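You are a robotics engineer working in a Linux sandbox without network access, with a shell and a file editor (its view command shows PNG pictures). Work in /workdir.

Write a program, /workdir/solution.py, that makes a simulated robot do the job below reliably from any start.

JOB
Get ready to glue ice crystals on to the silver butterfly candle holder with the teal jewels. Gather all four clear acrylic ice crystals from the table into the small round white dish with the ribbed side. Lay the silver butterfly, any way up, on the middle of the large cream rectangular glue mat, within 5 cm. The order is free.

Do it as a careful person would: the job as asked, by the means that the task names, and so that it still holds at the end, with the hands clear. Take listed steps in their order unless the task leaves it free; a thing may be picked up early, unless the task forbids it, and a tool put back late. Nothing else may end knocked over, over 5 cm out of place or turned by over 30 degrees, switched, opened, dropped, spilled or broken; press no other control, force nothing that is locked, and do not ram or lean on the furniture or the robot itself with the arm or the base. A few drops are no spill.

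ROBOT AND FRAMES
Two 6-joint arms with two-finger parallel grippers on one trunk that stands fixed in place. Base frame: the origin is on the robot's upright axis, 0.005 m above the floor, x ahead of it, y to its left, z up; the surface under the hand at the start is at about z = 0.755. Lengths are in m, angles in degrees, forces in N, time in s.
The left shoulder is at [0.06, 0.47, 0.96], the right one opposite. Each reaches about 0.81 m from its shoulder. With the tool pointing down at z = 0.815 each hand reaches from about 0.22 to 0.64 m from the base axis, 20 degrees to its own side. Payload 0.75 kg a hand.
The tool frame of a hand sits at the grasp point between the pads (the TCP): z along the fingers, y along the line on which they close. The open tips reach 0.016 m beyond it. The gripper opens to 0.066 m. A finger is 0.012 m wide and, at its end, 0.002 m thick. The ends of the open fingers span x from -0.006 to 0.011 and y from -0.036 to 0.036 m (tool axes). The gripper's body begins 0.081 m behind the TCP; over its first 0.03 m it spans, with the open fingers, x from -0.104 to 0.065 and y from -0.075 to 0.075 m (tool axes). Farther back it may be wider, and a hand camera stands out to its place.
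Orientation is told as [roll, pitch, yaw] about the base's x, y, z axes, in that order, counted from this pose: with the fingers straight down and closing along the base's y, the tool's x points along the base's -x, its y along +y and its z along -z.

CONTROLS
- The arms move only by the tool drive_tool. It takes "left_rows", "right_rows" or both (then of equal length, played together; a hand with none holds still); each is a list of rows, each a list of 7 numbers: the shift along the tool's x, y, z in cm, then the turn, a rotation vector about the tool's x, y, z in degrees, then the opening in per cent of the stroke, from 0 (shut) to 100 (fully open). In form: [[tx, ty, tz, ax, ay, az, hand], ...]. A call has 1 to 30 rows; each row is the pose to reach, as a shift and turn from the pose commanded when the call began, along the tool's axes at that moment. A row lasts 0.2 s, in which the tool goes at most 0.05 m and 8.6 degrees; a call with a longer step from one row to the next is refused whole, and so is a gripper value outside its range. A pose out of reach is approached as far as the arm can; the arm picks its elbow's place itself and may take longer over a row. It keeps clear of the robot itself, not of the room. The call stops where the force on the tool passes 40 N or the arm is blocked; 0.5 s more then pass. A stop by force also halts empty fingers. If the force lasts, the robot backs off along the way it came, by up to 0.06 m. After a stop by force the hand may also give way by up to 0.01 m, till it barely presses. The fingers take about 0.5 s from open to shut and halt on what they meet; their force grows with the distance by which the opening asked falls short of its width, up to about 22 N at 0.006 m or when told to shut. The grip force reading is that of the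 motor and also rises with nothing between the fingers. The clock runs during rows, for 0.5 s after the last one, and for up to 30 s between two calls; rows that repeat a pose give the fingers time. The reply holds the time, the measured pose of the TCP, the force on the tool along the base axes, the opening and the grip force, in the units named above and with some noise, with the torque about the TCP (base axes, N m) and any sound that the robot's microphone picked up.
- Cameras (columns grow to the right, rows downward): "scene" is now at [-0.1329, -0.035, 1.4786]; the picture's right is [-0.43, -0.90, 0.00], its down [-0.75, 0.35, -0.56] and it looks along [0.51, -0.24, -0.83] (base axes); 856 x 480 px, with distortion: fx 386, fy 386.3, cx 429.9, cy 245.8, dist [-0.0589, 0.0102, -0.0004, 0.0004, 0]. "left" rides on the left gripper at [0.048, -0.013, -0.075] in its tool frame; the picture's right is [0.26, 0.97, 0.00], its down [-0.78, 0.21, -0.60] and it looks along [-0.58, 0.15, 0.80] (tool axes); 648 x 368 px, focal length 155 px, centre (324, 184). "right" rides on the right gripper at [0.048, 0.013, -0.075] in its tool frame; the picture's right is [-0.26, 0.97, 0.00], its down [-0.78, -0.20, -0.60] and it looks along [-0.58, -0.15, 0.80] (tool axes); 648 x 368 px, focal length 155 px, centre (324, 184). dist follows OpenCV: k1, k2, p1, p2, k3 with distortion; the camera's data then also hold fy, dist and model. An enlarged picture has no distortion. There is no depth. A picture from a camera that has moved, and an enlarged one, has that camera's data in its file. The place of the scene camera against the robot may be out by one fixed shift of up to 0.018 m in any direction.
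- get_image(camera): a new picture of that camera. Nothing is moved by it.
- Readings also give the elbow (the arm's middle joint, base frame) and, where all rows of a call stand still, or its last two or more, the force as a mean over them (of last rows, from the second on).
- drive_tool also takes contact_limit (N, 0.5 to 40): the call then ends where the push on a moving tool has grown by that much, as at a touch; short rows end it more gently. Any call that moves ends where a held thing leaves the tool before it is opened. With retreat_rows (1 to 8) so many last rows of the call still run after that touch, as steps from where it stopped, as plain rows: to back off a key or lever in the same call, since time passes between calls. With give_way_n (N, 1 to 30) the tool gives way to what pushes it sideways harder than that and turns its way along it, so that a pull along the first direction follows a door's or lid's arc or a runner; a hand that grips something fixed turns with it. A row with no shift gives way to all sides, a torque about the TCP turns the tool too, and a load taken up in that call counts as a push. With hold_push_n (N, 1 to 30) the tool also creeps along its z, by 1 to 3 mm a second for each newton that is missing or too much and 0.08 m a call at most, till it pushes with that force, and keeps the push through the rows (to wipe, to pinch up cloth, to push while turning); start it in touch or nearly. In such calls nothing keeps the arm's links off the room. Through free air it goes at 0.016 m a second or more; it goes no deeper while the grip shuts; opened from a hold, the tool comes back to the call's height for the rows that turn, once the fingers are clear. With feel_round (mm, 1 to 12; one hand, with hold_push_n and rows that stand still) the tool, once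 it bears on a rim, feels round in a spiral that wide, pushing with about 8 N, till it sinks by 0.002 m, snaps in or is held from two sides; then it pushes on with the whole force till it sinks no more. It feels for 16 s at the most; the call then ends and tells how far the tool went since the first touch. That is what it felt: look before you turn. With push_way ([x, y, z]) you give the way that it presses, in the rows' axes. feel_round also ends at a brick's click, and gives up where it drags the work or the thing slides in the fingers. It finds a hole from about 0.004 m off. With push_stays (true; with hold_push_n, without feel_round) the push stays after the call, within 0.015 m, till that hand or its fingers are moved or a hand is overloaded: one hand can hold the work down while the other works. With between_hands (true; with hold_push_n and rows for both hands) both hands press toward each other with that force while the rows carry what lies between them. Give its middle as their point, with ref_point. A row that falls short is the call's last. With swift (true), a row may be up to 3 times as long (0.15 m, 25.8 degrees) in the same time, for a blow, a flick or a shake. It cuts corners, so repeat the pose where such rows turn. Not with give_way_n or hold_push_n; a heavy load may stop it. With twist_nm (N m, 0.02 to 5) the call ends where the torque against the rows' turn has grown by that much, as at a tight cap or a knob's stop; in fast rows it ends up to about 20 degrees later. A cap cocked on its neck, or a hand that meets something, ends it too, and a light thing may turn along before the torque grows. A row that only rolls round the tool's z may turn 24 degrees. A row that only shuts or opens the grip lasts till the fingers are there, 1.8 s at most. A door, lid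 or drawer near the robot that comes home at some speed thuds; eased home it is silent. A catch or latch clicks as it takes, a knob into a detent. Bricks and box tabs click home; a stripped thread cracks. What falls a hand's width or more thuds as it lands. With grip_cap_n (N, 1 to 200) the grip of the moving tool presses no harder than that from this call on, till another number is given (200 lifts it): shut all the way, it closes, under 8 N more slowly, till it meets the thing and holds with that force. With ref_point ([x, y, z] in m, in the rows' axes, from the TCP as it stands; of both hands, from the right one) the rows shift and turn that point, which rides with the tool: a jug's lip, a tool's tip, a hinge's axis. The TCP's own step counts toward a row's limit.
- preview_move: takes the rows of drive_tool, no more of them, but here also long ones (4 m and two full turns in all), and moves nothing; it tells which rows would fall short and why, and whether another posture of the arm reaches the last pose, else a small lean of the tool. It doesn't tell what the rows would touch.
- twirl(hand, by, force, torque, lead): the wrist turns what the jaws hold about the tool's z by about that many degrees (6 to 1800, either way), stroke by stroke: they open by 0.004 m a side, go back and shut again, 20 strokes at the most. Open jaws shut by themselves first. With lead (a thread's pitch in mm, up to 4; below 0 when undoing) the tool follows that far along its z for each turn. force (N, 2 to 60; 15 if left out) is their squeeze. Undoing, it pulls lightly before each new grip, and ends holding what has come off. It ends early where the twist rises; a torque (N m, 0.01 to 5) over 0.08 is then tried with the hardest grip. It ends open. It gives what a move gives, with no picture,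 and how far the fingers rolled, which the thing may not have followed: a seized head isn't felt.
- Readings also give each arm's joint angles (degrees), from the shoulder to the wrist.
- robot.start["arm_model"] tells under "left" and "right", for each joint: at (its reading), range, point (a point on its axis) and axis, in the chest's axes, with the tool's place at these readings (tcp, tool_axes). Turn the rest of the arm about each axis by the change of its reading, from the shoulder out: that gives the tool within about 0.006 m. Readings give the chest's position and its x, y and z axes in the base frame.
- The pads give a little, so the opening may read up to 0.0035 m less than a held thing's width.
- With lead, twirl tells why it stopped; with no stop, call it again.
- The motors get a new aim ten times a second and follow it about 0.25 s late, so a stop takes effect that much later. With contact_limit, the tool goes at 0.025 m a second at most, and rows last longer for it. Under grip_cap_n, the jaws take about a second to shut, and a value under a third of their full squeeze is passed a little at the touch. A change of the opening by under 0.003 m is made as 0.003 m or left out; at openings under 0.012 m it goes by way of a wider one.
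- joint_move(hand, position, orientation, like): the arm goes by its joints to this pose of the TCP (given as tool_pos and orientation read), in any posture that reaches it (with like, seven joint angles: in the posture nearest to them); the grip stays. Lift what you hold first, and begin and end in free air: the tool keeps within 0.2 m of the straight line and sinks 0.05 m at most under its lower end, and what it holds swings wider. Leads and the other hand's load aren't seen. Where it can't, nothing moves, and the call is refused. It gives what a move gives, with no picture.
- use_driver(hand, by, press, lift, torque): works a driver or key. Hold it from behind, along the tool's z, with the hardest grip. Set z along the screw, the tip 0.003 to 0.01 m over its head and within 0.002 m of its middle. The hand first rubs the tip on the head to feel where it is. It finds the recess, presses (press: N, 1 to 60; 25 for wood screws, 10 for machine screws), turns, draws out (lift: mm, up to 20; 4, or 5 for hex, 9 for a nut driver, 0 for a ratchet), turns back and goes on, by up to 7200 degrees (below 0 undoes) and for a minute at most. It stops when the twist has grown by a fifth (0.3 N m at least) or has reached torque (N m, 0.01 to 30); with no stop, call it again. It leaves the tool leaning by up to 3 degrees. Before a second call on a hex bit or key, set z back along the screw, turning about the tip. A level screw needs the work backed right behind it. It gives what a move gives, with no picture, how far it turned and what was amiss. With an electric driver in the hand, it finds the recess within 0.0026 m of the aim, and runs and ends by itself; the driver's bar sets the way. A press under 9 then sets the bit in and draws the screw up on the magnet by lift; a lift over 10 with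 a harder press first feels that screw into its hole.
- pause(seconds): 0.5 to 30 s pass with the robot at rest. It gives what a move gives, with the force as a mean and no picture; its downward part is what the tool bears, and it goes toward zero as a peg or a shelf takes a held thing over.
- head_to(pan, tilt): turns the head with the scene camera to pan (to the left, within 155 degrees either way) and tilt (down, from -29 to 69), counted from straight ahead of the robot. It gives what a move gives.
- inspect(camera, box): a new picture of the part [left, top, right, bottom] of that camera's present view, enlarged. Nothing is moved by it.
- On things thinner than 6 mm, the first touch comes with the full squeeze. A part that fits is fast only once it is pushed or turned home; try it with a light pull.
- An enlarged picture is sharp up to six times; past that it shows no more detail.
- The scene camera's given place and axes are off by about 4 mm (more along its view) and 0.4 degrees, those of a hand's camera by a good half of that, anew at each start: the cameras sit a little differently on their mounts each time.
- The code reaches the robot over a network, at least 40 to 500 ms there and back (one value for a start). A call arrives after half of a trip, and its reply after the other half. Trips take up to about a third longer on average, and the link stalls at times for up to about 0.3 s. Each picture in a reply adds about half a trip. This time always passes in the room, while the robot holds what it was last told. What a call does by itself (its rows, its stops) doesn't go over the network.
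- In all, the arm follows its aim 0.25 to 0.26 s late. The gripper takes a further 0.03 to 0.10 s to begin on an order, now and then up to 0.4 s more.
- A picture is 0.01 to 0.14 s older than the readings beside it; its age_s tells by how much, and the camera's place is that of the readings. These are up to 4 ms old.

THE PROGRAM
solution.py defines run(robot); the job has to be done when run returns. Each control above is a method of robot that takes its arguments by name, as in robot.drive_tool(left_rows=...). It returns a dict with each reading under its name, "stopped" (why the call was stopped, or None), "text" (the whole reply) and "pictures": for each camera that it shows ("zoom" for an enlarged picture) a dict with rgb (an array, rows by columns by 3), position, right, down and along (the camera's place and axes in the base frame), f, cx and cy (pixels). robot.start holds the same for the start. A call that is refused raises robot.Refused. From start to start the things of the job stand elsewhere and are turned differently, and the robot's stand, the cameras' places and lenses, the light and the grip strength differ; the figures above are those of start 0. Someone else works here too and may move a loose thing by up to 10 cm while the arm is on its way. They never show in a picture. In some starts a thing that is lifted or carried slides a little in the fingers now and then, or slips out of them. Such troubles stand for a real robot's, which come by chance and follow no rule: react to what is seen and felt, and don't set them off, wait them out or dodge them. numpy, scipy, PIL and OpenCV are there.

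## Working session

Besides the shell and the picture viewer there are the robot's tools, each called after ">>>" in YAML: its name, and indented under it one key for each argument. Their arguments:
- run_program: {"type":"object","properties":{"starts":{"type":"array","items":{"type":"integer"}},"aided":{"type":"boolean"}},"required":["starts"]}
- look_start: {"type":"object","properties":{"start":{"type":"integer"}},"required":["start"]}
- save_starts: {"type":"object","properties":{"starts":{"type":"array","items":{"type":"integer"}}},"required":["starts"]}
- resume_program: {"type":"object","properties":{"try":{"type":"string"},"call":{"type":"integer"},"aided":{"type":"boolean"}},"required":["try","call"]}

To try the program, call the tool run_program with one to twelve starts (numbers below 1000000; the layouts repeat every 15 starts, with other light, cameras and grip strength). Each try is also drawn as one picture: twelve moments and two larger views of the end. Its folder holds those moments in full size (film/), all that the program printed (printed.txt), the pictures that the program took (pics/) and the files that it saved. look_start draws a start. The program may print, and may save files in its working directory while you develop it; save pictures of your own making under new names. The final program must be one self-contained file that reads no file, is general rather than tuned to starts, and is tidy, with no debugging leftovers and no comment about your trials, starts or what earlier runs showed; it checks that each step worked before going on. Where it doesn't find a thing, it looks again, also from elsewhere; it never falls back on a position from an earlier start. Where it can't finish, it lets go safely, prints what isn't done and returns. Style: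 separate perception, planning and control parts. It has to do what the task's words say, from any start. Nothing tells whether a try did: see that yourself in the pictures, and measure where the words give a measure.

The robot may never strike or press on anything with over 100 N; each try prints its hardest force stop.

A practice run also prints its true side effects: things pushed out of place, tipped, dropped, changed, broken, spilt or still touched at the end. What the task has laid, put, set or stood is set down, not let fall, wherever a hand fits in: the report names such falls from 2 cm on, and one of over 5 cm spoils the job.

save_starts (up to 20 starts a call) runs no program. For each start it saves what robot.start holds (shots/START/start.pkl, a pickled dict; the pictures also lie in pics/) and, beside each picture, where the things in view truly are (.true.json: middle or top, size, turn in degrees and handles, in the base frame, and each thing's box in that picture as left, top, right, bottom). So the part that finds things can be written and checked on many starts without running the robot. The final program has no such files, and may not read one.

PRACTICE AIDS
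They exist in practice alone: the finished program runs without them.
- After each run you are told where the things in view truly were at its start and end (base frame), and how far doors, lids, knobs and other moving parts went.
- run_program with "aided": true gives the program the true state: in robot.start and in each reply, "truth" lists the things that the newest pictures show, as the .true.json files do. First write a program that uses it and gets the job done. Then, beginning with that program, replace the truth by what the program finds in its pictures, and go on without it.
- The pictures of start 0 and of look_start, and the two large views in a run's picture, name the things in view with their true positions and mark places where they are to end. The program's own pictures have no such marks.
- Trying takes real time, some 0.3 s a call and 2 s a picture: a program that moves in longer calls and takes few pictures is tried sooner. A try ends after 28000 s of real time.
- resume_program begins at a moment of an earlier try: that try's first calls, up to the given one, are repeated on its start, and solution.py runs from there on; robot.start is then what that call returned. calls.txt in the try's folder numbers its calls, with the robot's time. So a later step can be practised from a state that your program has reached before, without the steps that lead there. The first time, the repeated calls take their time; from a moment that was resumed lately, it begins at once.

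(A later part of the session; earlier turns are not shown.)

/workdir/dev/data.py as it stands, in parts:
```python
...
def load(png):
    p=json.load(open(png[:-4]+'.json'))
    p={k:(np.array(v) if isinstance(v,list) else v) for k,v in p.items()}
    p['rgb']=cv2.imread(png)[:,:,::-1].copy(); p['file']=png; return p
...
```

>>> run_program:
  starts: [130,131,132,133,134,135,136,137,138,139,140,141]

```text
start 130: the program ran to its end; ended at 391 s after 243 calls; force stops 0; side effects: none; picture: runs/033_start130/film.png
truly, at the start (base frame, m): acrylic ice crystal middle [0.445, 0.31, 0.766], turned -6.0 degrees; bead dish top [0.506, 0.196, 0.767], turned -10.0 degrees; acrylic ice crystal middle [0.349, 0.325, 0.766], turned 128.0 degrees; acrylic ice crystal middle [0.494, 0.292, 0.766], turned 8.0 degrees; acrylic ice crystal middle [0.403, 0.013, 0.766], turned 104.0 degrees; jewelled butterfly candle holder middle [0.68, 0.149, 0.777], turned 156.0 degrees; silicone glue mat middle [0.44, -0.156, 0.759], turned -127.0 degrees; bead dish middle [0.506, 0.196, 0.782], turned -10.0 degrees; hot glue stick middle [0.692, -0.228, 0.87], turned -88.0 degrees; glue gun trigger middle [0.693, -0.268, 0.835], slid to -0.0 (shut 0.0, open 0.008); cordless glue gun middle [0.693, -0.286, 0.823], turned -88.0 degrees; tweezers middle [0.624, 0.324, 0.763], turned 9.0 degrees
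truly, at the end (base frame, m): bead dish top [0.505, 0.194, 0.767], turned -10.0 degrees; acrylic ice crystal middle [0.499, 0.179, 0.776], turned 178.0 degrees; acrylic ice crystal middle [0.524, 0.186, 0.774], turned -2.0 degrees; acrylic ice crystal middle [0.499, 0.199, 0.774], turned 151.0 degrees; jewelled butterfly candle holder middle [0.424, -0.154, 0.778], turned 116.0 degrees; silicone glue mat middle [0.44, -0.156, 0.759], turned -127.0 degrees
truly, parts that move: glue gun trigger slides from 0 (shut) to 8 (open) mm: -0 at the start, -0 to -0 on the way, -0 at the end; tweezers leg turns from 0 (shut) to 4 (open) degrees: -0 at the start, -0 to -0 on the way, -0 at the end
Done: the crystals are in the dish and the butterfly lies on the mat.

start 131: the program ran to its end; ended at 440 s after 245 calls; force stops 0; side effects: none; picture: runs/033_start131/film.png
truly, at the start (base frame, m): acrylic ice crystal middle [0.468, 0.288, 0.759], turned -133.0 degrees; bead dish top [0.352, 0.162, 0.76], turned 113.0 degrees; acrylic ice crystal middle [0.391, 0.254, 0.759], turned -170.0 degrees; acrylic ice crystal middle [0.255, 0.22, 0.759], turned -72.0 degrees; acrylic ice crystal middle [0.294, 0.059, 0.759], turned 177.0 degrees; jewelled butterfly candle holder middle [0.621, 0.133, 0.77], turned 159.0 degrees; silicone glue mat middle [0.447, -0.143, 0.752], turned -142.0 degrees; bead dish middle [0.352, 0.162, 0.775], turned 113.0 degrees; seven-stone rhinestone strip middle [0.506, 0.412, 0.753], turned -81.0 degrees; seven-stone rhinestone strip middle [0.526, 0.416, 0.753], turned -81.0 degrees; seven-stone rhinestone strip middle [0.545, 0.419, 0.753], turned -81.0 degrees; spare rhinestone sheet middle [0.555, 0.42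, 0.752], turned -81.0 degrees; wax gem picker middle [0.562, 0.341, 0.755], turned 1.0 degrees; tweezers leg middle [0.546, 0.308, 0.756], turned to -0.0 degrees (shut 0.0, open 4.0); tweezers middle [0.553, 0.304, 0.756], turned 12.0 degrees; hot glue stick middle [0.656, -0.242, 0.863], turned -85.0 degrees
truly, at the end (base frame, m): acrylic ice crystal middle [0.341, 0.132, 0.767], turned 75.0 degrees; bead dish top [0.355, 0.147, 0.76], turned 115.0 degrees; acrylic ice crystal middle [0.366, 0.128, 0.767], turned 85.0 degrees; acrylic ice crystal middle [0.353, 0.147, 0.776], turned -53.0 degrees; acrylic ice crystal middle [0.351, 0.159, 0.767], turned 119.0 degrees; jewelled butterfly candle holder middle [0.452, -0.152, 0.772], turned 131.0 degrees; silicone glue mat middle [0.447, -0.143, 0.752], turned -143.0 degrees
truly, parts that move: tweezers leg turns from 0 (shut) to 4 (open) degrees: -0 at the start, -0 to -0 on the way, -0 at the end; glue gun trigger slides from 0 (shut) to 8 (open) mm: -0 at the start, -0 to -0 on the way, -0 at the end
Done: the crystals are in the dish and the butterfly lies on the mat.

start 132: the program ran to its end; ended at 342 s after 245 calls; force stops 0; side effects: none; picture: runs/033_start132/film.png
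truly, at the start (base frame, m): acrylic ice crystal middle [0.476, -0.025, 0.763], turned 170.0 degrees; bead dish top [0.429, -0.273, 0.764], turned 165.0 degrees; acrylic ice crystal middle [0.411, 0.039, 0.763], turned -51.0 degrees; acrylic ice crystal middle [0.428, -0.169, 0.763], turned 29.0 degrees; acrylic ice crystal middle [0.294, -0.065, 0.763], turned -176.0 degrees; jewelled butterfly candle holder middle [0.613, -0.215, 0.774], turned 150.0 degrees; silicone glue mat middle [0.356, -0.507, 0.757], turned 36.0 degrees; bead dish middle [0.429, -0.273, 0.779], turned 165.0 degrees; tweezers leg middle [0.566, -0.031, 0.76], turned to -0.0 degrees (shut 0.0, open 4.0); tweezers middle [0.572, -0.036, 0.761], turned 3.0 degrees; wax gem picker middle [0.587, -0.001, 0.759], turned -8.0 degrees; spare rhinestone sheet middle [0.592, 0.079, 0.756], turned -90.0 degrees; large rhinestone sheet middle [0.605, -0.117, 0.756], turned -76.0 degrees; teaspoon middle [0.607, 0.163, 0.763], turned -6.0 degrees; gift card middle [0.569, 0.276, 0.756], turned -91.0 degrees; hot glue stick middle [0.59, -0.591, 0.867], turned -94.0 degrees
truly, at the end (base frame, m): acrylic ice crystal middle [0.409, -0.279, 0.771], turned -178.0 degrees; bead dish top [0.433, -0.28, 0.764], turned 162.0 degrees; acrylic ice crystal middle [0.427, -0.28, 0.777], turned -162.0 degrees; acrylic ice crystal middle [0.449, -0.288, 0.774], turned -22.0 degrees; acrylic ice crystal middle [0.451, -0.271, 0.771], turned -177.0 degrees; jewelled butterfly candle holder middle [0.37, -0.529, 0.775], turned 177.0 degrees; silicone glue mat middle [0.356, -0.507, 0.757], turned 36.0 degrees
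truly, parts that move: tweezers leg turns from 0 (shut) to 4 (open) degrees: -0 at the start, -0 to -0 on the way, -0 at the end; lamp arm turns from -60 (shut) to 60 (open) degrees: 0 at the start, 0 to 0 on the way, 0 at the end
Done: the crystals are in the dish and the butterfly lies on the mat.

start 133: the program ran to its end; ended at 340 s after 247 calls; force stops 0; side effects: none; picture: runs/033_start133/film.png
truly, at the start (base frame, m): acrylic ice crystal middle [0.368, 0.28, 0.768], turned 123.0 degrees; bead dish top [0.387, 0.143, 0.769], turned -85.0 degrees; acrylic ice crystal middle [0.305, 0.244, 0.768], turned 19.0 degrees; acrylic ice crystal middle [0.361, 0.337, 0.768], turned -114.0 degrees; acrylic ice crystal middle [0.309, 0.148, 0.768], turned 124.0 degrees; jewelled butterfly candle holder middle [0.602, 0.153, 0.78], turned 157.0 degrees; silicone glue mat middle [0.374, -0.144, 0.762], turned 45.0 degrees; bead dish middle [0.387, 0.143, 0.784], turned -85.0 degrees; tweezers middle [0.541, 0.327, 0.766], turned 10.0 degrees; tweezers leg middle [0.534, 0.33, 0.766], turned to -0.0 degrees (shut 0.0, open 4.0); large rhinestone sheet middle [0.583, 0.25, 0.761], turned -69.0 degrees; wax gem picker middle [0.551, 0.363, 0.765], turned -1.0 degrees; hot glue stick middle [0.624, -0.223, 0.873], turned -87.0 degrees; seven-stone rhinestone strip middle [0.497, 0.437, 0.763], turned -83.0 degrees; seven-stone rhinestone strip middle [0.517, 0.439, 0.763], turned -83.0 degrees; seven-stone rhinestone strip middle [0.537, 0.442, 0.763], turned -83.0 degrees
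truly, at the end (base frame, m): acrylic ice crystal middle [0.39, 0.145, 0.776], turned 19.0 degrees; bead dish top [0.393, 0.129, 0.769], turned -89.0 degrees; acrylic ice crystal middle [0.376, 0.154, 0.783], turned -45.0 degrees; acrylic ice crystal middle [0.388, 0.134, 0.79], turned 128.0 degrees; acrylic ice crystal middle [0.397, 0.123, 0.776], turned 107.0 degrees; jewelled butterfly candle holder middle [0.379, -0.151, 0.781], turned 118.0 degrees; silicone glue mat middle [0.374, -0.144, 0.762], turned 45.0 degrees
truly, parts that move: tweezers leg turns from 0 (shut) to 4 (open) degrees: -0 at the start, -0 to -0 on the way, -0 at the end; glue gun trigger slides from 0 (shut) to 8 (open) mm: -0 at the start, -0 to -0 on the way, -0 at the end
Done: the crystals are in the dish and the butterfly lies on the mat.

start 134: the program ran to its end; ended at 327 s after 244 calls; force stops 0; side effects: none; picture: runs/033_start134/film.png
truly, at the start (base frame, m): acrylic ice crystal middle [0.469, 0.319, 0.766], turned -88.0 degrees; bead dish top [0.436, 0.214, 0.767], turned -90.0 degrees; acrylic ice crystal middle [0.38, 0.42, 0.766], turned 159.0 degrees; acrylic ice crystal middle [0.371, 0.329, 0.766], turned -171.0 degrees; acrylic ice crystal middle [0.362, 0.172, 0.766], turned -80.0 degrees; jewelled butterfly candle holder middle [0.63, 0.166, 0.777], turned 160.0 degrees; silicone glue mat middle [0.393, -0.068, 0.76], turned 62.0 degrees; bead dish middle [0.436, 0.214, 0.782], turned -90.0 degrees; tweezers middle [0.559, 0.336, 0.764], turned 13.0 degrees; tweezers leg middle [0.552, 0.339, 0.763], turned to -0.0 degrees (shut 0.0, open 4.0); large rhinestone sheet middle [0.605, 0.261, 0.759], turned -66.0 degrees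; wax gem picker middle [0.568, 0.373, 0.762], turned 2.0 degrees; spare rhinestone sheet middle [0.559, 0.452, 0.759], turned -80.0 degrees
truly, at the end (base frame, m): acrylic ice crystal middle [0.465, 0.193, 0.774], turned -51.0 degrees; bead dish top [0.449, 0.21, 0.767], turned -85.0 degrees; acrylic ice crystal middle [0.444, 0.226, 0.774], turned 163.0 degrees; acrylic ice crystal middle [0.45, 0.206, 0.78], turned 171.0 degrees; acrylic ice crystal middle [0.425, 0.215, 0.774], turned -18.0 degrees; jewelled butterfly candle holder middle [0.405, -0.065, 0.779], turned 132.0 degrees; silicone glue mat middle [0.393, -0.068, 0.76], turned 62.0 degrees
truly, parts that move: tweezers leg turns from 0 (shut) to 4 (open) degrees: -0 at the start, -0 to -0 on the way, -0 at the end; glue gun trigger slides from 0 (shut) to 8 (open) mm: -0 at the start, -0 to -0 on the way, -0 at the end
Done: the crystals are in the dish and the butterfly lies on the mat.

start 135: the program ran to its end; ended at 295 s after 213 calls; force stops 0; side effects: none; picture: runs/033_start135/film.png
truly, at the start (base frame, m): acrylic ice crystal middle [0.564, 0.256, 0.77], turned 81.0 degrees; bead dish top [0.565, 0.034, 0.771], turned -157.0 degrees; acrylic ice crystal middle [0.623, 0.248, 0.77], turned -176.0 degrees; acrylic ice crystal middle [0.46, 0.066, 0.77], turned 134.0 degrees; acrylic ice crystal middle [0.381, 0.058, 0.77], turned -57.0 degrees; jewelled butterfly candle holder middle [0.741, 0.001, 0.781], turned 147.0 degrees; silicone glue mat middle [0.453, -0.195, 0.763], turned -83.0 degrees; hot glue stick middle [0.698, -0.373, 0.874], turned -97.0 degrees; glue gun trigger middle [0.693, -0.413, 0.839], slid to -0.0 (shut 0.0, open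 0.008); cordless glue gun middle [0.691, -0.431, 0.827], turned -97.0 degrees; bead dish middle [0.565, 0.034, 0.786], turned -157.0 degrees; hot glue stick middle [0.581, -0.567, 0.768], turned -97.0 degrees; hot glue stick middle [0.752, -0.255, 0.766], turned -97.0 degrees; glue stick tray middle [0.594, -0.569, 0.772], turned -97.0 degrees; hot glue stick middle [0.593, -0.57, 0.768], turned -97.0 degrees; hot glue stick middle [0.605, -0.574, 0.768], turned -97.0 degrees
truly, at the end (base frame, m): acrylic ice crystal middle [0.574, 0.016, 0.778], turned 134.0 degrees; bead dish top [0.561, 0.036, 0.771], turned -157.0 degrees; acrylic ice crystal middle [0.585, 0.035, 0.778], turned 152.0 degrees; acrylic ice crystal middle [0.553, 0.032, 0.778], turned 135.0 degrees; acrylic ice crystal middle [0.567, 0.048, 0.779], turned -76.0 degrees; jewelled butterfly candle holder middle [0.741, 0.001, 0.781], turned 147.0 degrees; silicone glue mat middle [0.453, -0.195, 0.763], turned -83.0 degrees
truly, parts that move: glue gun trigger slides from 0 (shut) to 8 (open) mm: -0 at the start, -0 to -0 on the way, -0 at the end; tweezers leg turns from 0 (shut) to 4 (open) degrees: -0 at the start, -0 to -0 on the way, -0 at the end
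Trying again: no crystal to grasp where one was sighted
Trying again: no crystal to grasp where one was sighted
Not done: the butterfly is not known to lie on the mat (neither arm can reach it and take it there).

start 136: the program ran to its end; ended at 354 s after 257 calls; force stops 0; side effects: none; picture: runs/033_start136/film.png
truly, at the start (base frame, m): acrylic ice crystal middle [0.421, 0.298, 0.765], turned 3.0 degrees; bead dish top [0.417, 0.167, 0.765], turned -88.0 degrees; acrylic ice crystal middle [0.331, 0.376, 0.765], turned -34.0 degrees; acrylic ice crystal middle [0.276, 0.225, 0.765], turned -35.0 degrees; acrylic ice crystal middle [0.279, 0.138, 0.765], turned -152.0 degrees; jewelled butterfly candle holder middle [0.612, 0.132, 0.776], turned 152.0 degrees; silicone glue mat middle [0.341, -0.084, 0.758], turned 109.0 degrees; bead dish middle [0.417, 0.167, 0.78], turned -88.0 degrees; spare rhinestone sheet middle [0.581, 0.425, 0.757], turned -88.0 degrees; tweezers leg middle [0.558, 0.314, 0.762], turned to -0.0 degrees (shut 0.0, open 4.0); wax gem picker middle [0.579, 0.345, 0.761], turned -6.0 degrees; tweezers middle [0.565, 0.309, 0.762], turned 5.0 degrees; teaspoon middle [0.594, 0.509, 0.764], turned -4.0 degrees; gift card middle [0.552, 0.621, 0.758], turned -89.0 degrees; large rhinestone sheet middle [0.601, 0.229, 0.757], turned -74.0 degrees; rubber stamp middle [0.676, 0.577, 0.79], turned -82.0 degrees
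truly, at the end (base frame, m): acrylic ice crystal middle [0.434, 0.145, 0.773], turned -63.0 degrees; bead dish top [0.419, 0.163, 0.765], turned -87.0 degrees; acrylic ice crystal middle [0.418, 0.165, 0.779], turned -29.0 degrees; acrylic ice crystal middle [0.404, 0.158, 0.773], turned -42.0 degrees; acrylic ice crystal middle [0.416, 0.184, 0.773], turned 144.0 degrees; jewelled butterfly candle holder middle [0.353, -0.089, 0.777], turned 124.0 degrees; silicone glue mat middle [0.341, -0.084, 0.758], turned 109.0 degrees
truly, parts that move: tweezers leg turns from 0 (shut) to 4 (open) degrees: -0 at the start, -0 to -0 on the way, -0 at the end; glue gun trigger slides from 0 (shut) to 8 (open) mm: -0 at the start, -0 to -0 on the way, -0 at the end
Done: the crystals are in the dish and the butterfly lies on the mat.

start 137: the program ran to its end; ended at 411 s after 275 calls; force stops 0; side effects: none; picture: runs/033_start137/film.png
truly, at the start (base frame, m): acrylic ice crystal middle [0.309, 0.682, 0.772], turned -170.0 degrees; bead dish top [0.516, 0.589, 0.773], turned -48.0 degrees; acrylic ice crystal middle [0.274, 0.77, 0.772], turned -118.0 degrees; acrylic ice crystal middle [0.405, 0.526, 0.772], turned -143.0 degrees; acrylic ice crystal middle [0.327, 0.563, 0.772], turned 32.0 degrees; jewelled butterfly candle holder middle [0.632, 0.721, 0.783], turned -160.0 degrees; silicone glue mat middle [0.617, 0.36, 0.765], turned 116.0 degrees; bead dish middle [0.516, 0.589, 0.788], turned -48.0 degrees; tweezers middle [0.47, 0.808, 0.769], turned 53.0 degrees
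truly, at the end (base frame, m): acrylic ice crystal middle [0.51, 0.582, 0.78], turned 145.0 degrees; bead dish top [0.528, 0.581, 0.773], turned -55.0 degrees; acrylic ice crystal middle [0.53, 0.57, 0.783], turned -130.0 degrees; acrylic ice crystal middle [0.55, 0.579, 0.78], turned 177.0 degrees; acrylic ice crystal middle [0.535, 0.599, 0.78], turned 15.0 degrees; jewelled butterfly candle holder middle [0.627, 0.345, 0.785], turned 180.0 degrees; silicone glue mat middle [0.617, 0.36, 0.765], turned 116.0 degrees; gift card middle [0.232, 1.009, 0.765], turned -41.0 degrees
truly, parts that move: tweezers leg turns from 0 (shut) to 4 (open) degrees: -0 at the start, -0 to -0 on the way, -0 at the end; glue gun trigger slides from 0 (shut) to 8 (open) mm: -0 at the start, -0 to -0 on the way, -0 at the end
Done: the crystals are in the dish and the butterfly lies on the mat.

start 138: the program ran to its end; ended at 409 s after 247 calls; force stops 0; side effects: none; picture: runs/033_start138/film.png
truly, at the start (base frame, m): acrylic ice crystal middle [0.317, -0.052, 0.759], turned -38.0 degrees; bead dish top [0.425, -0.136, 0.76], turned 171.0 degrees; acrylic ice crystal middle [0.435, 0.08, 0.759], turned 20.0 degrees; acrylic ice crystal middle [0.227, -0.052, 0.759], turned 99.0 degrees; acrylic ice crystal middle [0.327, -0.15, 0.759], turned 63.0 degrees; jewelled butterfly candle holder middle [0.599, -0.205, 0.77], turned 157.0 degrees; silicone glue mat middle [0.427, -0.5, 0.753], turned 77.0 degrees; bead dish middle [0.425, -0.136, 0.775], turned 171.0 degrees; seven-stone rhinestone strip middle [0.514, 0.081, 0.753], turned -83.0 degrees; tweezers leg middle [0.53, -0.028, 0.756], turned to -0.0 degrees (shut 0.0, open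 4.0); tweezers middle [0.537, -0.031, 0.757], turned 10.0 degrees; wax gem picker middle [0.548, 0.005, 0.755], turned -1.0 degrees; spare rhinestone sheet middle [0.544, 0.085, 0.752], turned -83.0 degrees; teaspoon middle [0.549, 0.17, 0.759], turned 1.0 degrees; large rhinestone sheet middle [0.579, -0.108, 0.752], turned -69.0 degrees; gift card middle [0.498, 0.278, 0.752], turned -84.0 degrees
truly, at the end (base frame, m): acrylic ice crystal middle [0.46, -0.122, 0.767], turned -1.0 degrees; bead dish top [0.438, -0.131, 0.76], turned 171.0 degrees; acrylic ice crystal middle [0.441, -0.126, 0.773], turned -3.0 degrees; acrylic ice crystal middle [0.43, -0.135, 0.779], turned 104.0 degrees; acrylic ice crystal middle [0.416, -0.138, 0.767], turned 24.0 degrees; jewelled butterfly candle holder middle [0.427, -0.5, 0.772], turned 168.0 degrees; silicone glue mat middle [0.427, -0.501, 0.753], turned 77.0 degrees
truly, parts that move: tweezers leg turns from 0 (shut) to 4 (open) degrees: -0 at the start, -0 to -0 on the way, -0 at the end
Done: the crystals are in the dish and the butterfly lies on the mat.

start 139: the program ran to its end; ended at 425 s after 251 calls; force stops 0; side effects: none; picture: runs/033_start139/film.png
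truly, at the start (base frame, m): acrylic ice crystal middle [0.383, 0.202, 0.768], turned -16.0 degrees; bead dish top [0.478, 0.151, 0.769], turned 100.0 degrees; acrylic ice crystal middle [0.48, 0.416, 0.768], turned 173.0 degrees; acrylic ice crystal middle [0.42, 0.353, 0.768], turned 23.0 degrees; acrylic ice crystal middle [0.317, 0.257, 0.768], turned 124.0 degrees; jewelled butterfly candle holder middle [0.642, 0.154, 0.779], turned 159.0 degrees; silicone glue mat middle [0.44, -0.108, 0.762], turned -164.0 degrees; bead dish middle [0.478, 0.151, 0.784], turned 100.0 degrees; tweezers middle [0.575, 0.325, 0.766], turned 12.0 degrees; tweezers leg middle [0.567, 0.329, 0.765], turned to -0.0 degrees (shut 0.0, open 4.0); hot glue stick middle [0.675, -0.222, 0.872], turned -85.0 degrees; large rhinestone sheet middle [0.619, 0.249, 0.761], turned -68.0 degrees; wax gem picker middle [0.584, 0.362, 0.764], turned 1.0 degrees; glue gun trigger middle [0.679, -0.261, 0.837], slid to -0.0 (shut 0.0, open 0.008); cordless glue gun middle [0.68, -0.279, 0.825], turned -85.0 degrees; seven-stone rhinestone strip middle [0.528, 0.434, 0.762], turned -81.0 degrees
truly, at the end (base frame, m): acrylic ice crystal middle [0.467, 0.149, 0.776], turned -70.0 degrees; bead dish top [0.481, 0.139, 0.769], turned 93.0 degrees; acrylic ice crystal middle [0.485, 0.17, 0.778], turned 150.0 degrees; acrylic ice crystal middle [0.486, 0.135, 0.783], turned -48.0 degrees; acrylic ice crystal middle [0.498, 0.121, 0.776], turned 133.0 degrees; jewelled butterfly candle holder middle [0.444, -0.126, 0.781], turned 120.0 degrees; silicone glue mat middle [0.44, -0.108, 0.762], turned -164.0 degrees
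truly, parts that move: tweezers leg turns from 0 (shut) to 4 (open) degrees: -0 at the start, -0 to -0 on the way, -0 at the end; glue gun trigger slides from 0 (shut) to 8 (open) mm: -0 at the start, -0 to -0 on the way, -0 at the end
Done: the crystals are in the dish and the butterfly lies on the mat.

start 140: the program ran to its end; ended at 336 s after 243 calls; force stops 0; side effects: none; picture: runs/033_start140/film.png
truly, at the start (base frame, m): acrylic ice crystal middle [0.432, 0.295, 0.775], turned 84.0 degrees; bead dish top [0.476, 0.17, 0.776], turned 0.0 degrees; acrylic ice crystal middle [0.317, 0.435, 0.775], turned 120.0 degrees; acrylic ice crystal middle [0.31, 0.301, 0.775], turned 57.0 degrees; acrylic ice crystal middle [0.293, 0.173, 0.775], turned -165.0 degrees; jewelled butterfly candle holder middle [0.632, 0.217, 0.786], turned 161.0 degrees; silicone glue mat middle [0.412, -0.103, 0.769], turned -20.0 degrees; bead dish middle [0.476, 0.17, 0.791], turned 0.0 degrees; tweezers leg middle [0.552, 0.389, 0.772], turned to -0.0 degrees (shut 0.0, open 4.0); tweezers middle [0.56, 0.386, 0.772], turned 14.0 degrees; wax gem picker middle [0.568, 0.423, 0.771], turned 3.0 degrees; spare rhinestone sheet middle [0.559, 0.502, 0.768], turned -79.0 degrees; large rhinestone sheet middle [0.607, 0.312, 0.768], turned -66.0 degrees; hot glue stick middle [0.678, -0.157, 0.879], turned -83.0 degrees; teaspoon middle [0.558, 0.588, 0.775], turned 5.0 degrees
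truly, at the end (base frame, m): acrylic ice crystal middle [0.491, 0.191, 0.784], turned -143.0 degrees; bead dish top [0.475, 0.176, 0.776], turned 1.0 degrees; acrylic ice crystal middle [0.468, 0.197, 0.787], turned 125.0 degrees; acrylic ice crystal middle [0.496, 0.162, 0.783], turned -19.0 degrees; acrylic ice crystal middle [0.467, 0.176, 0.783], turned 162.0 degrees; jewelled butterfly candle holder middle [0.413, -0.123, 0.787], turned 102.0 degrees; silicone glue mat middle [0.412, -0.103, 0.769], turned -20.0 degrees
truly, parts that move: tweezers leg turns from 0 (shut) to 4 (open) degrees: -0 at the start, -0 to -0 on the way, -0 at the end; glue gun trigger slides from 0 (shut) to 8 (open) mm: -0 at the start, -0 to -0 on the way, -0 at the end
Done: the crystals are in the dish and the butterfly lies on the mat.

start 141: the program ran to its end; ended at 416 s after 284 calls; force stops 0; side effects: none; picture: runs/033_start141/film.png
truly, at the start (base frame, m): acrylic ice crystal middle [0.421, 0.252, 0.767], turned 50.0 degrees; bead dish top [0.457, 0.094, 0.768], turned -75.0 degrees; acrylic ice crystal middle [0.376, 0.384, 0.767], turned -20.0 degrees; acrylic ice crystal middle [0.471, 0.277, 0.767], turned 76.0 degrees; acrylic ice crystal middle [0.335, 0.073, 0.767], turned 138.0 degrees; jewelled butterfly candle holder middle [0.66, 0.108, 0.779], turned 159.0 degrees; silicone glue mat middle [0.495, -0.199, 0.761], turned 109.0 degrees; bead dish middle [0.457, 0.094, 0.783], turned -75.0 degrees; large rhinestone sheet middle [0.637, 0.203, 0.76], turned -68.0 degrees; wax gem picker middle [0.602, 0.315, 0.764], turned 1.0 degrees; hot glue stick middle [0.693, -0.268, 0.872], turned -85.0 degrees
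truly, at the end (base frame, m): acrylic ice crystal middle [0.478, 0.097, 0.778], turned 98.0 degrees; bead dish top [0.449, 0.096, 0.768], turned -78.0 degrees; acrylic ice crystal middle [0.448, 0.098, 0.775], turned -38.0 degrees; acrylic ice crystal middle [0.465, 0.076, 0.775], turned 143.0 degrees; acrylic ice crystal middle [0.458, 0.121, 0.777], turned 138.0 degrees; jewelled butterfly candle holder middle [0.505, -0.204, 0.78], turned -178.0 degrees; silicone glue mat middle [0.498, -0.205, 0.761], turned 109.0 degrees
truly, parts that move: tweezers leg turns from 0 (shut) to 4 (open) degrees: -0 at the start, -0 to -0 on the way, -0 at the end; glue gun trigger slides from 0 (shut) to 8 (open) mm: -0 at the start, -0 to -0 on the way, -0 at the end
Done: the crystals are in the dish and the butterfly lies on the mat.
```

```bash
cd /workdir && cmp solution.py tmp/final_a.py && echo same && ls runs/033_start130 runs/033_start130/pics | tail -60 && cat runs/033_start130/printed.txt
```

```text
same
220_zoom.json
220_zoom.png
221_zoom.json
221_zoom.png
222_zoom.json
222_zoom.png
223_zoom.json
223_zoom.png
224_zoom.json
224_zoom.png
225_zoom.json
225_zoom.png
226_zoom.json
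226_zoom.png
231_zoom.json
231_zoom.png
233_zoom.json
233_zoom.png
235_zoom.json
235_zoom.png
238_zoom.json
238_zoom.png
240_zoom.json
240_zoom.png
258_scene.json
258_scene.png
259_zoom.json
259_zoom.png
260_zoom.json
260_zoom.png
261_zoom.json
261_zoom.png
262_zoom.json
262_zoom.png
263_zoom.json
263_zoom.png
264_zoom.json
264_zoom.png
265_zoom.json
265_zoom.png
266_zoom.json
266_zoom.png
267_zoom.json
267_zoom.png
268_zoom.json
268_zoom.png
269_zoom.json
269_zoom.png
270_zoom.json
270_zoom.png
271_zoom.json
271_zoom.png
272_zoom.json
272_zoom.png
273_zoom.json
273_zoom.png
274_zoom.json
274_zoom.png
275_zoom.json
275_zoom.png
Done: the crystals are in the dish and the butterfly lies on the mat.
```

```bash
cd /workdir && ls runs/033_start130 runs/033_start130/film; tail -50 runs/033_start130/calls.txt | cut -c1-160; ls runs | tail -15
```

```text
runs/033_start130:
calls.txt
film
film.png
pics
printed.txt
solution.py

runs/033_start130/film:
00_0s.png
01_17s.png
02_71s.png
03_89s.png
04_107s.png
05_129s.png
06_162s.png
07_192s.png
08_229s.png
09_269s.png
10_356s.png
11_391s.png
194 297.4 s inspect
195 297.9 s inspect
196 298.3 s inspect
197 298.9 s inspect
198 332.6 s drive_tool
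199 336.4 s drive_tool
200 337.6 s drive_tool
201 337.9 s inspect
202 340.1 s drive_tool
203 340.5 s inspect
204 342.3 s drive_tool
205 342.6 s inspect
206 344.6 s drive_tool
207 346.3 s drive_tool
208 346.6 s inspect
209 348.6 s drive_tool
210 348.9 s inspect
211 355.9 s drive_tool
212 357.4 s drive_tool
213 358.6 s drive_tool
214 359.8 s drive_tool
215 361.0 s drive_tool
216 362.2 s drive_tool
217 363.4 s drive_tool
218 364.6 s drive_tool
219 365.8 s drive_tool
220 367.1 s drive_tool
221 368.7 s drive_tool
222 370.1 s drive_tool
223 371.5 s drive_tool
224 375.7 s drive_tool
225 382.6 s drive_tool
226 382.9 s get_image
227 383.4 s inspect
228 383.8 s inspect
229 384.3 s inspect
230 384.8 s inspect
231 385.3 s inspect
232 385.7 s inspect
233 386.2 s inspect
234 386.6 s inspect
235 387.1 s inspect
236 387.6 s inspect
237 388.0 s inspect
238 388.5 s inspect
239 389.0 s inspect
240 389.4 s inspect
241 389.9 s inspect
242 390.3 s inspect
243 390.8 s inspect
032_start23
032_start3
032_start71
033_start130
033_start131
033_start132
033_start133
033_start134
033_start135
033_start136
033_start137
033_start138
033_start139
033_start140
033_start141
```

View /workdir/runs/033_start130/pics/258_scene.png

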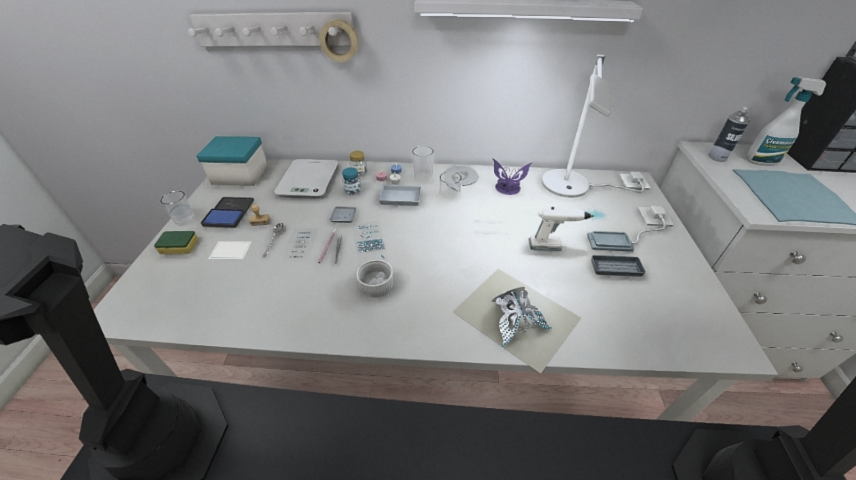

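```bash
cd /workdir && python3 - <<'E'
import json,numpy as np,cv2,glob
d='runs/033_start130/pics/'
s=json.load(open(d+'258_scene.json'))
print(s.keys())
def ray(c,u,v):
    return np.array(c['along'])+np.array(c['right'])*(u-c['cx'])/c['f']+np.array(c['down'])*(v-c['cy'])/c['f']
r=ray(s,375,277)
best=None
for i in range(259,276):
    c=json.load(open(d+f'{i}_zoom.json'))
    z=r@np.array(c['along']);u=c['cx']+c['f']*(r@np.array(c['right']))/z;v=c['cy']+c['f']*(r@np.array(c['down']))/z
    im=cv2.imread(d+f'{i}_zoom.png');h,w=im.shape[:2]
    m=min(u,w-u,v,h-v)
    if m>0: print(i,u,v,w,h,c['f'])
    if best is None or m>best[0]: best=(m,i,u,v,im)
m,i,u,v,im=best
x0,y0=int(max(0,u-150)),int(max(0,v-130))
cv2.imwrite('tmp/d130.png',cv2.resize(im[y0:y0+260,x0:x0+300],None,fx=3,fy=3,interpolation=cv2.INTER_CUBIC))
E
```

```text
dict_keys(['position', 'right', 'down', 'along', 'f', 'cx', 'cy', 'fy', 'dist', 'model', 'age_s'])
267 217.71389608425466 386.3507699654781 856 479 1497.5
268 220.04106629454577 27.48640483661542 856 479 1482.2
```

View /workdir/tmp/d130.png

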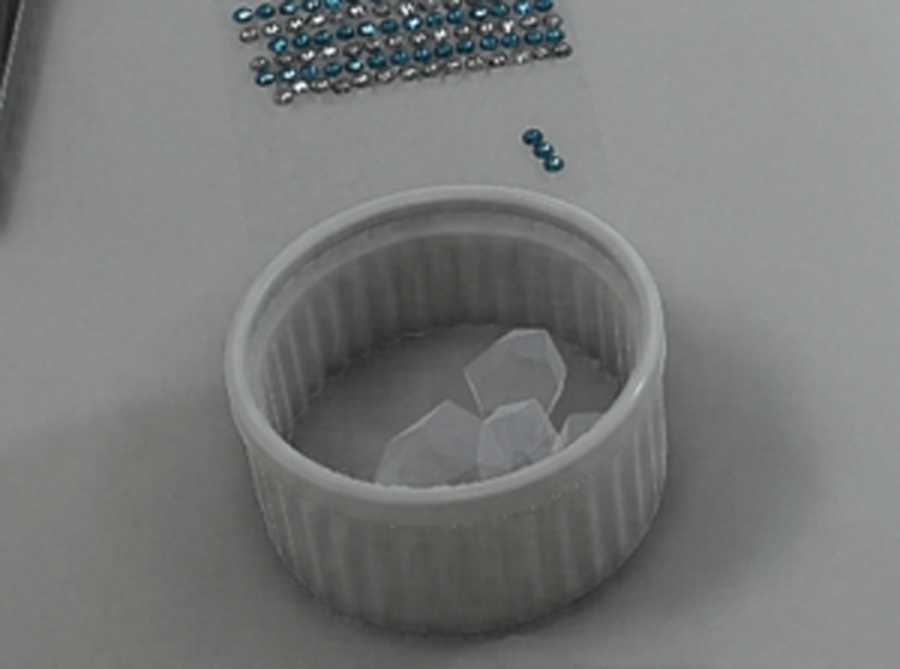

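```bash
cd /workdir && cmp solution.py runs/033_start141/solution.py && echo "identical to the file that was run"; python3 -m py_compile solution.py && echo compiles; grep -nE "^(import|from) " solution.py; grep -nEi "open\(|imread|imwrite|pickle|np\.load|truth|debug|TODO|start [0-9]|trial|earlier run" solution.py; grep -n "print(" solution.py; sed -n 1,25p solution.py
```

```text
identical to the file that was run
compiles
7:from contextlib import suppress
8:from dataclasses import dataclass, field, replace
9:from functools import partial
10:from itertools import islice, product
12:import cv2
13:import numpy as np
14:from scipy import ndimage
15:from scipy.spatial.transform import Rotation
1454:                print("Trying again:", setback)
1710:            print(f"Not done: {'; '.join(undone)}.")
1712:            print("Done: the crystals are in the dish and the butterfly lies on the mat.")
"""Gather four clear ice crystals into the ribbed dish and lay the butterfly on the glue mat.

The file has four parts: perception (pictures to places), planning (places to hand poses),
control (hand poses to robot calls) and the job that ties them together. Lengths are in metres
and angles in radians unless a name says otherwise.
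"""
from contextlib import suppress
from dataclasses import dataclass, field, replace
from functools import partial
from itertools import islice, product

import cv2
import numpy as np
from scipy import ndimage
from scipy.spatial.transform import Rotation

UP = np.array([0.0, 0.0, 1.0])
NOMINAL_TABLE = 0.755

FULL_OPENING = 0.066
FINGERTIP = np.array([0.003, 0.0, 0.016])
FINGERTIP_WIDTH = 0.010
PLATFORM_CORNER = np.array([0.19, 0.60, 0.833])

CRYSTAL_COUNT = 4
```

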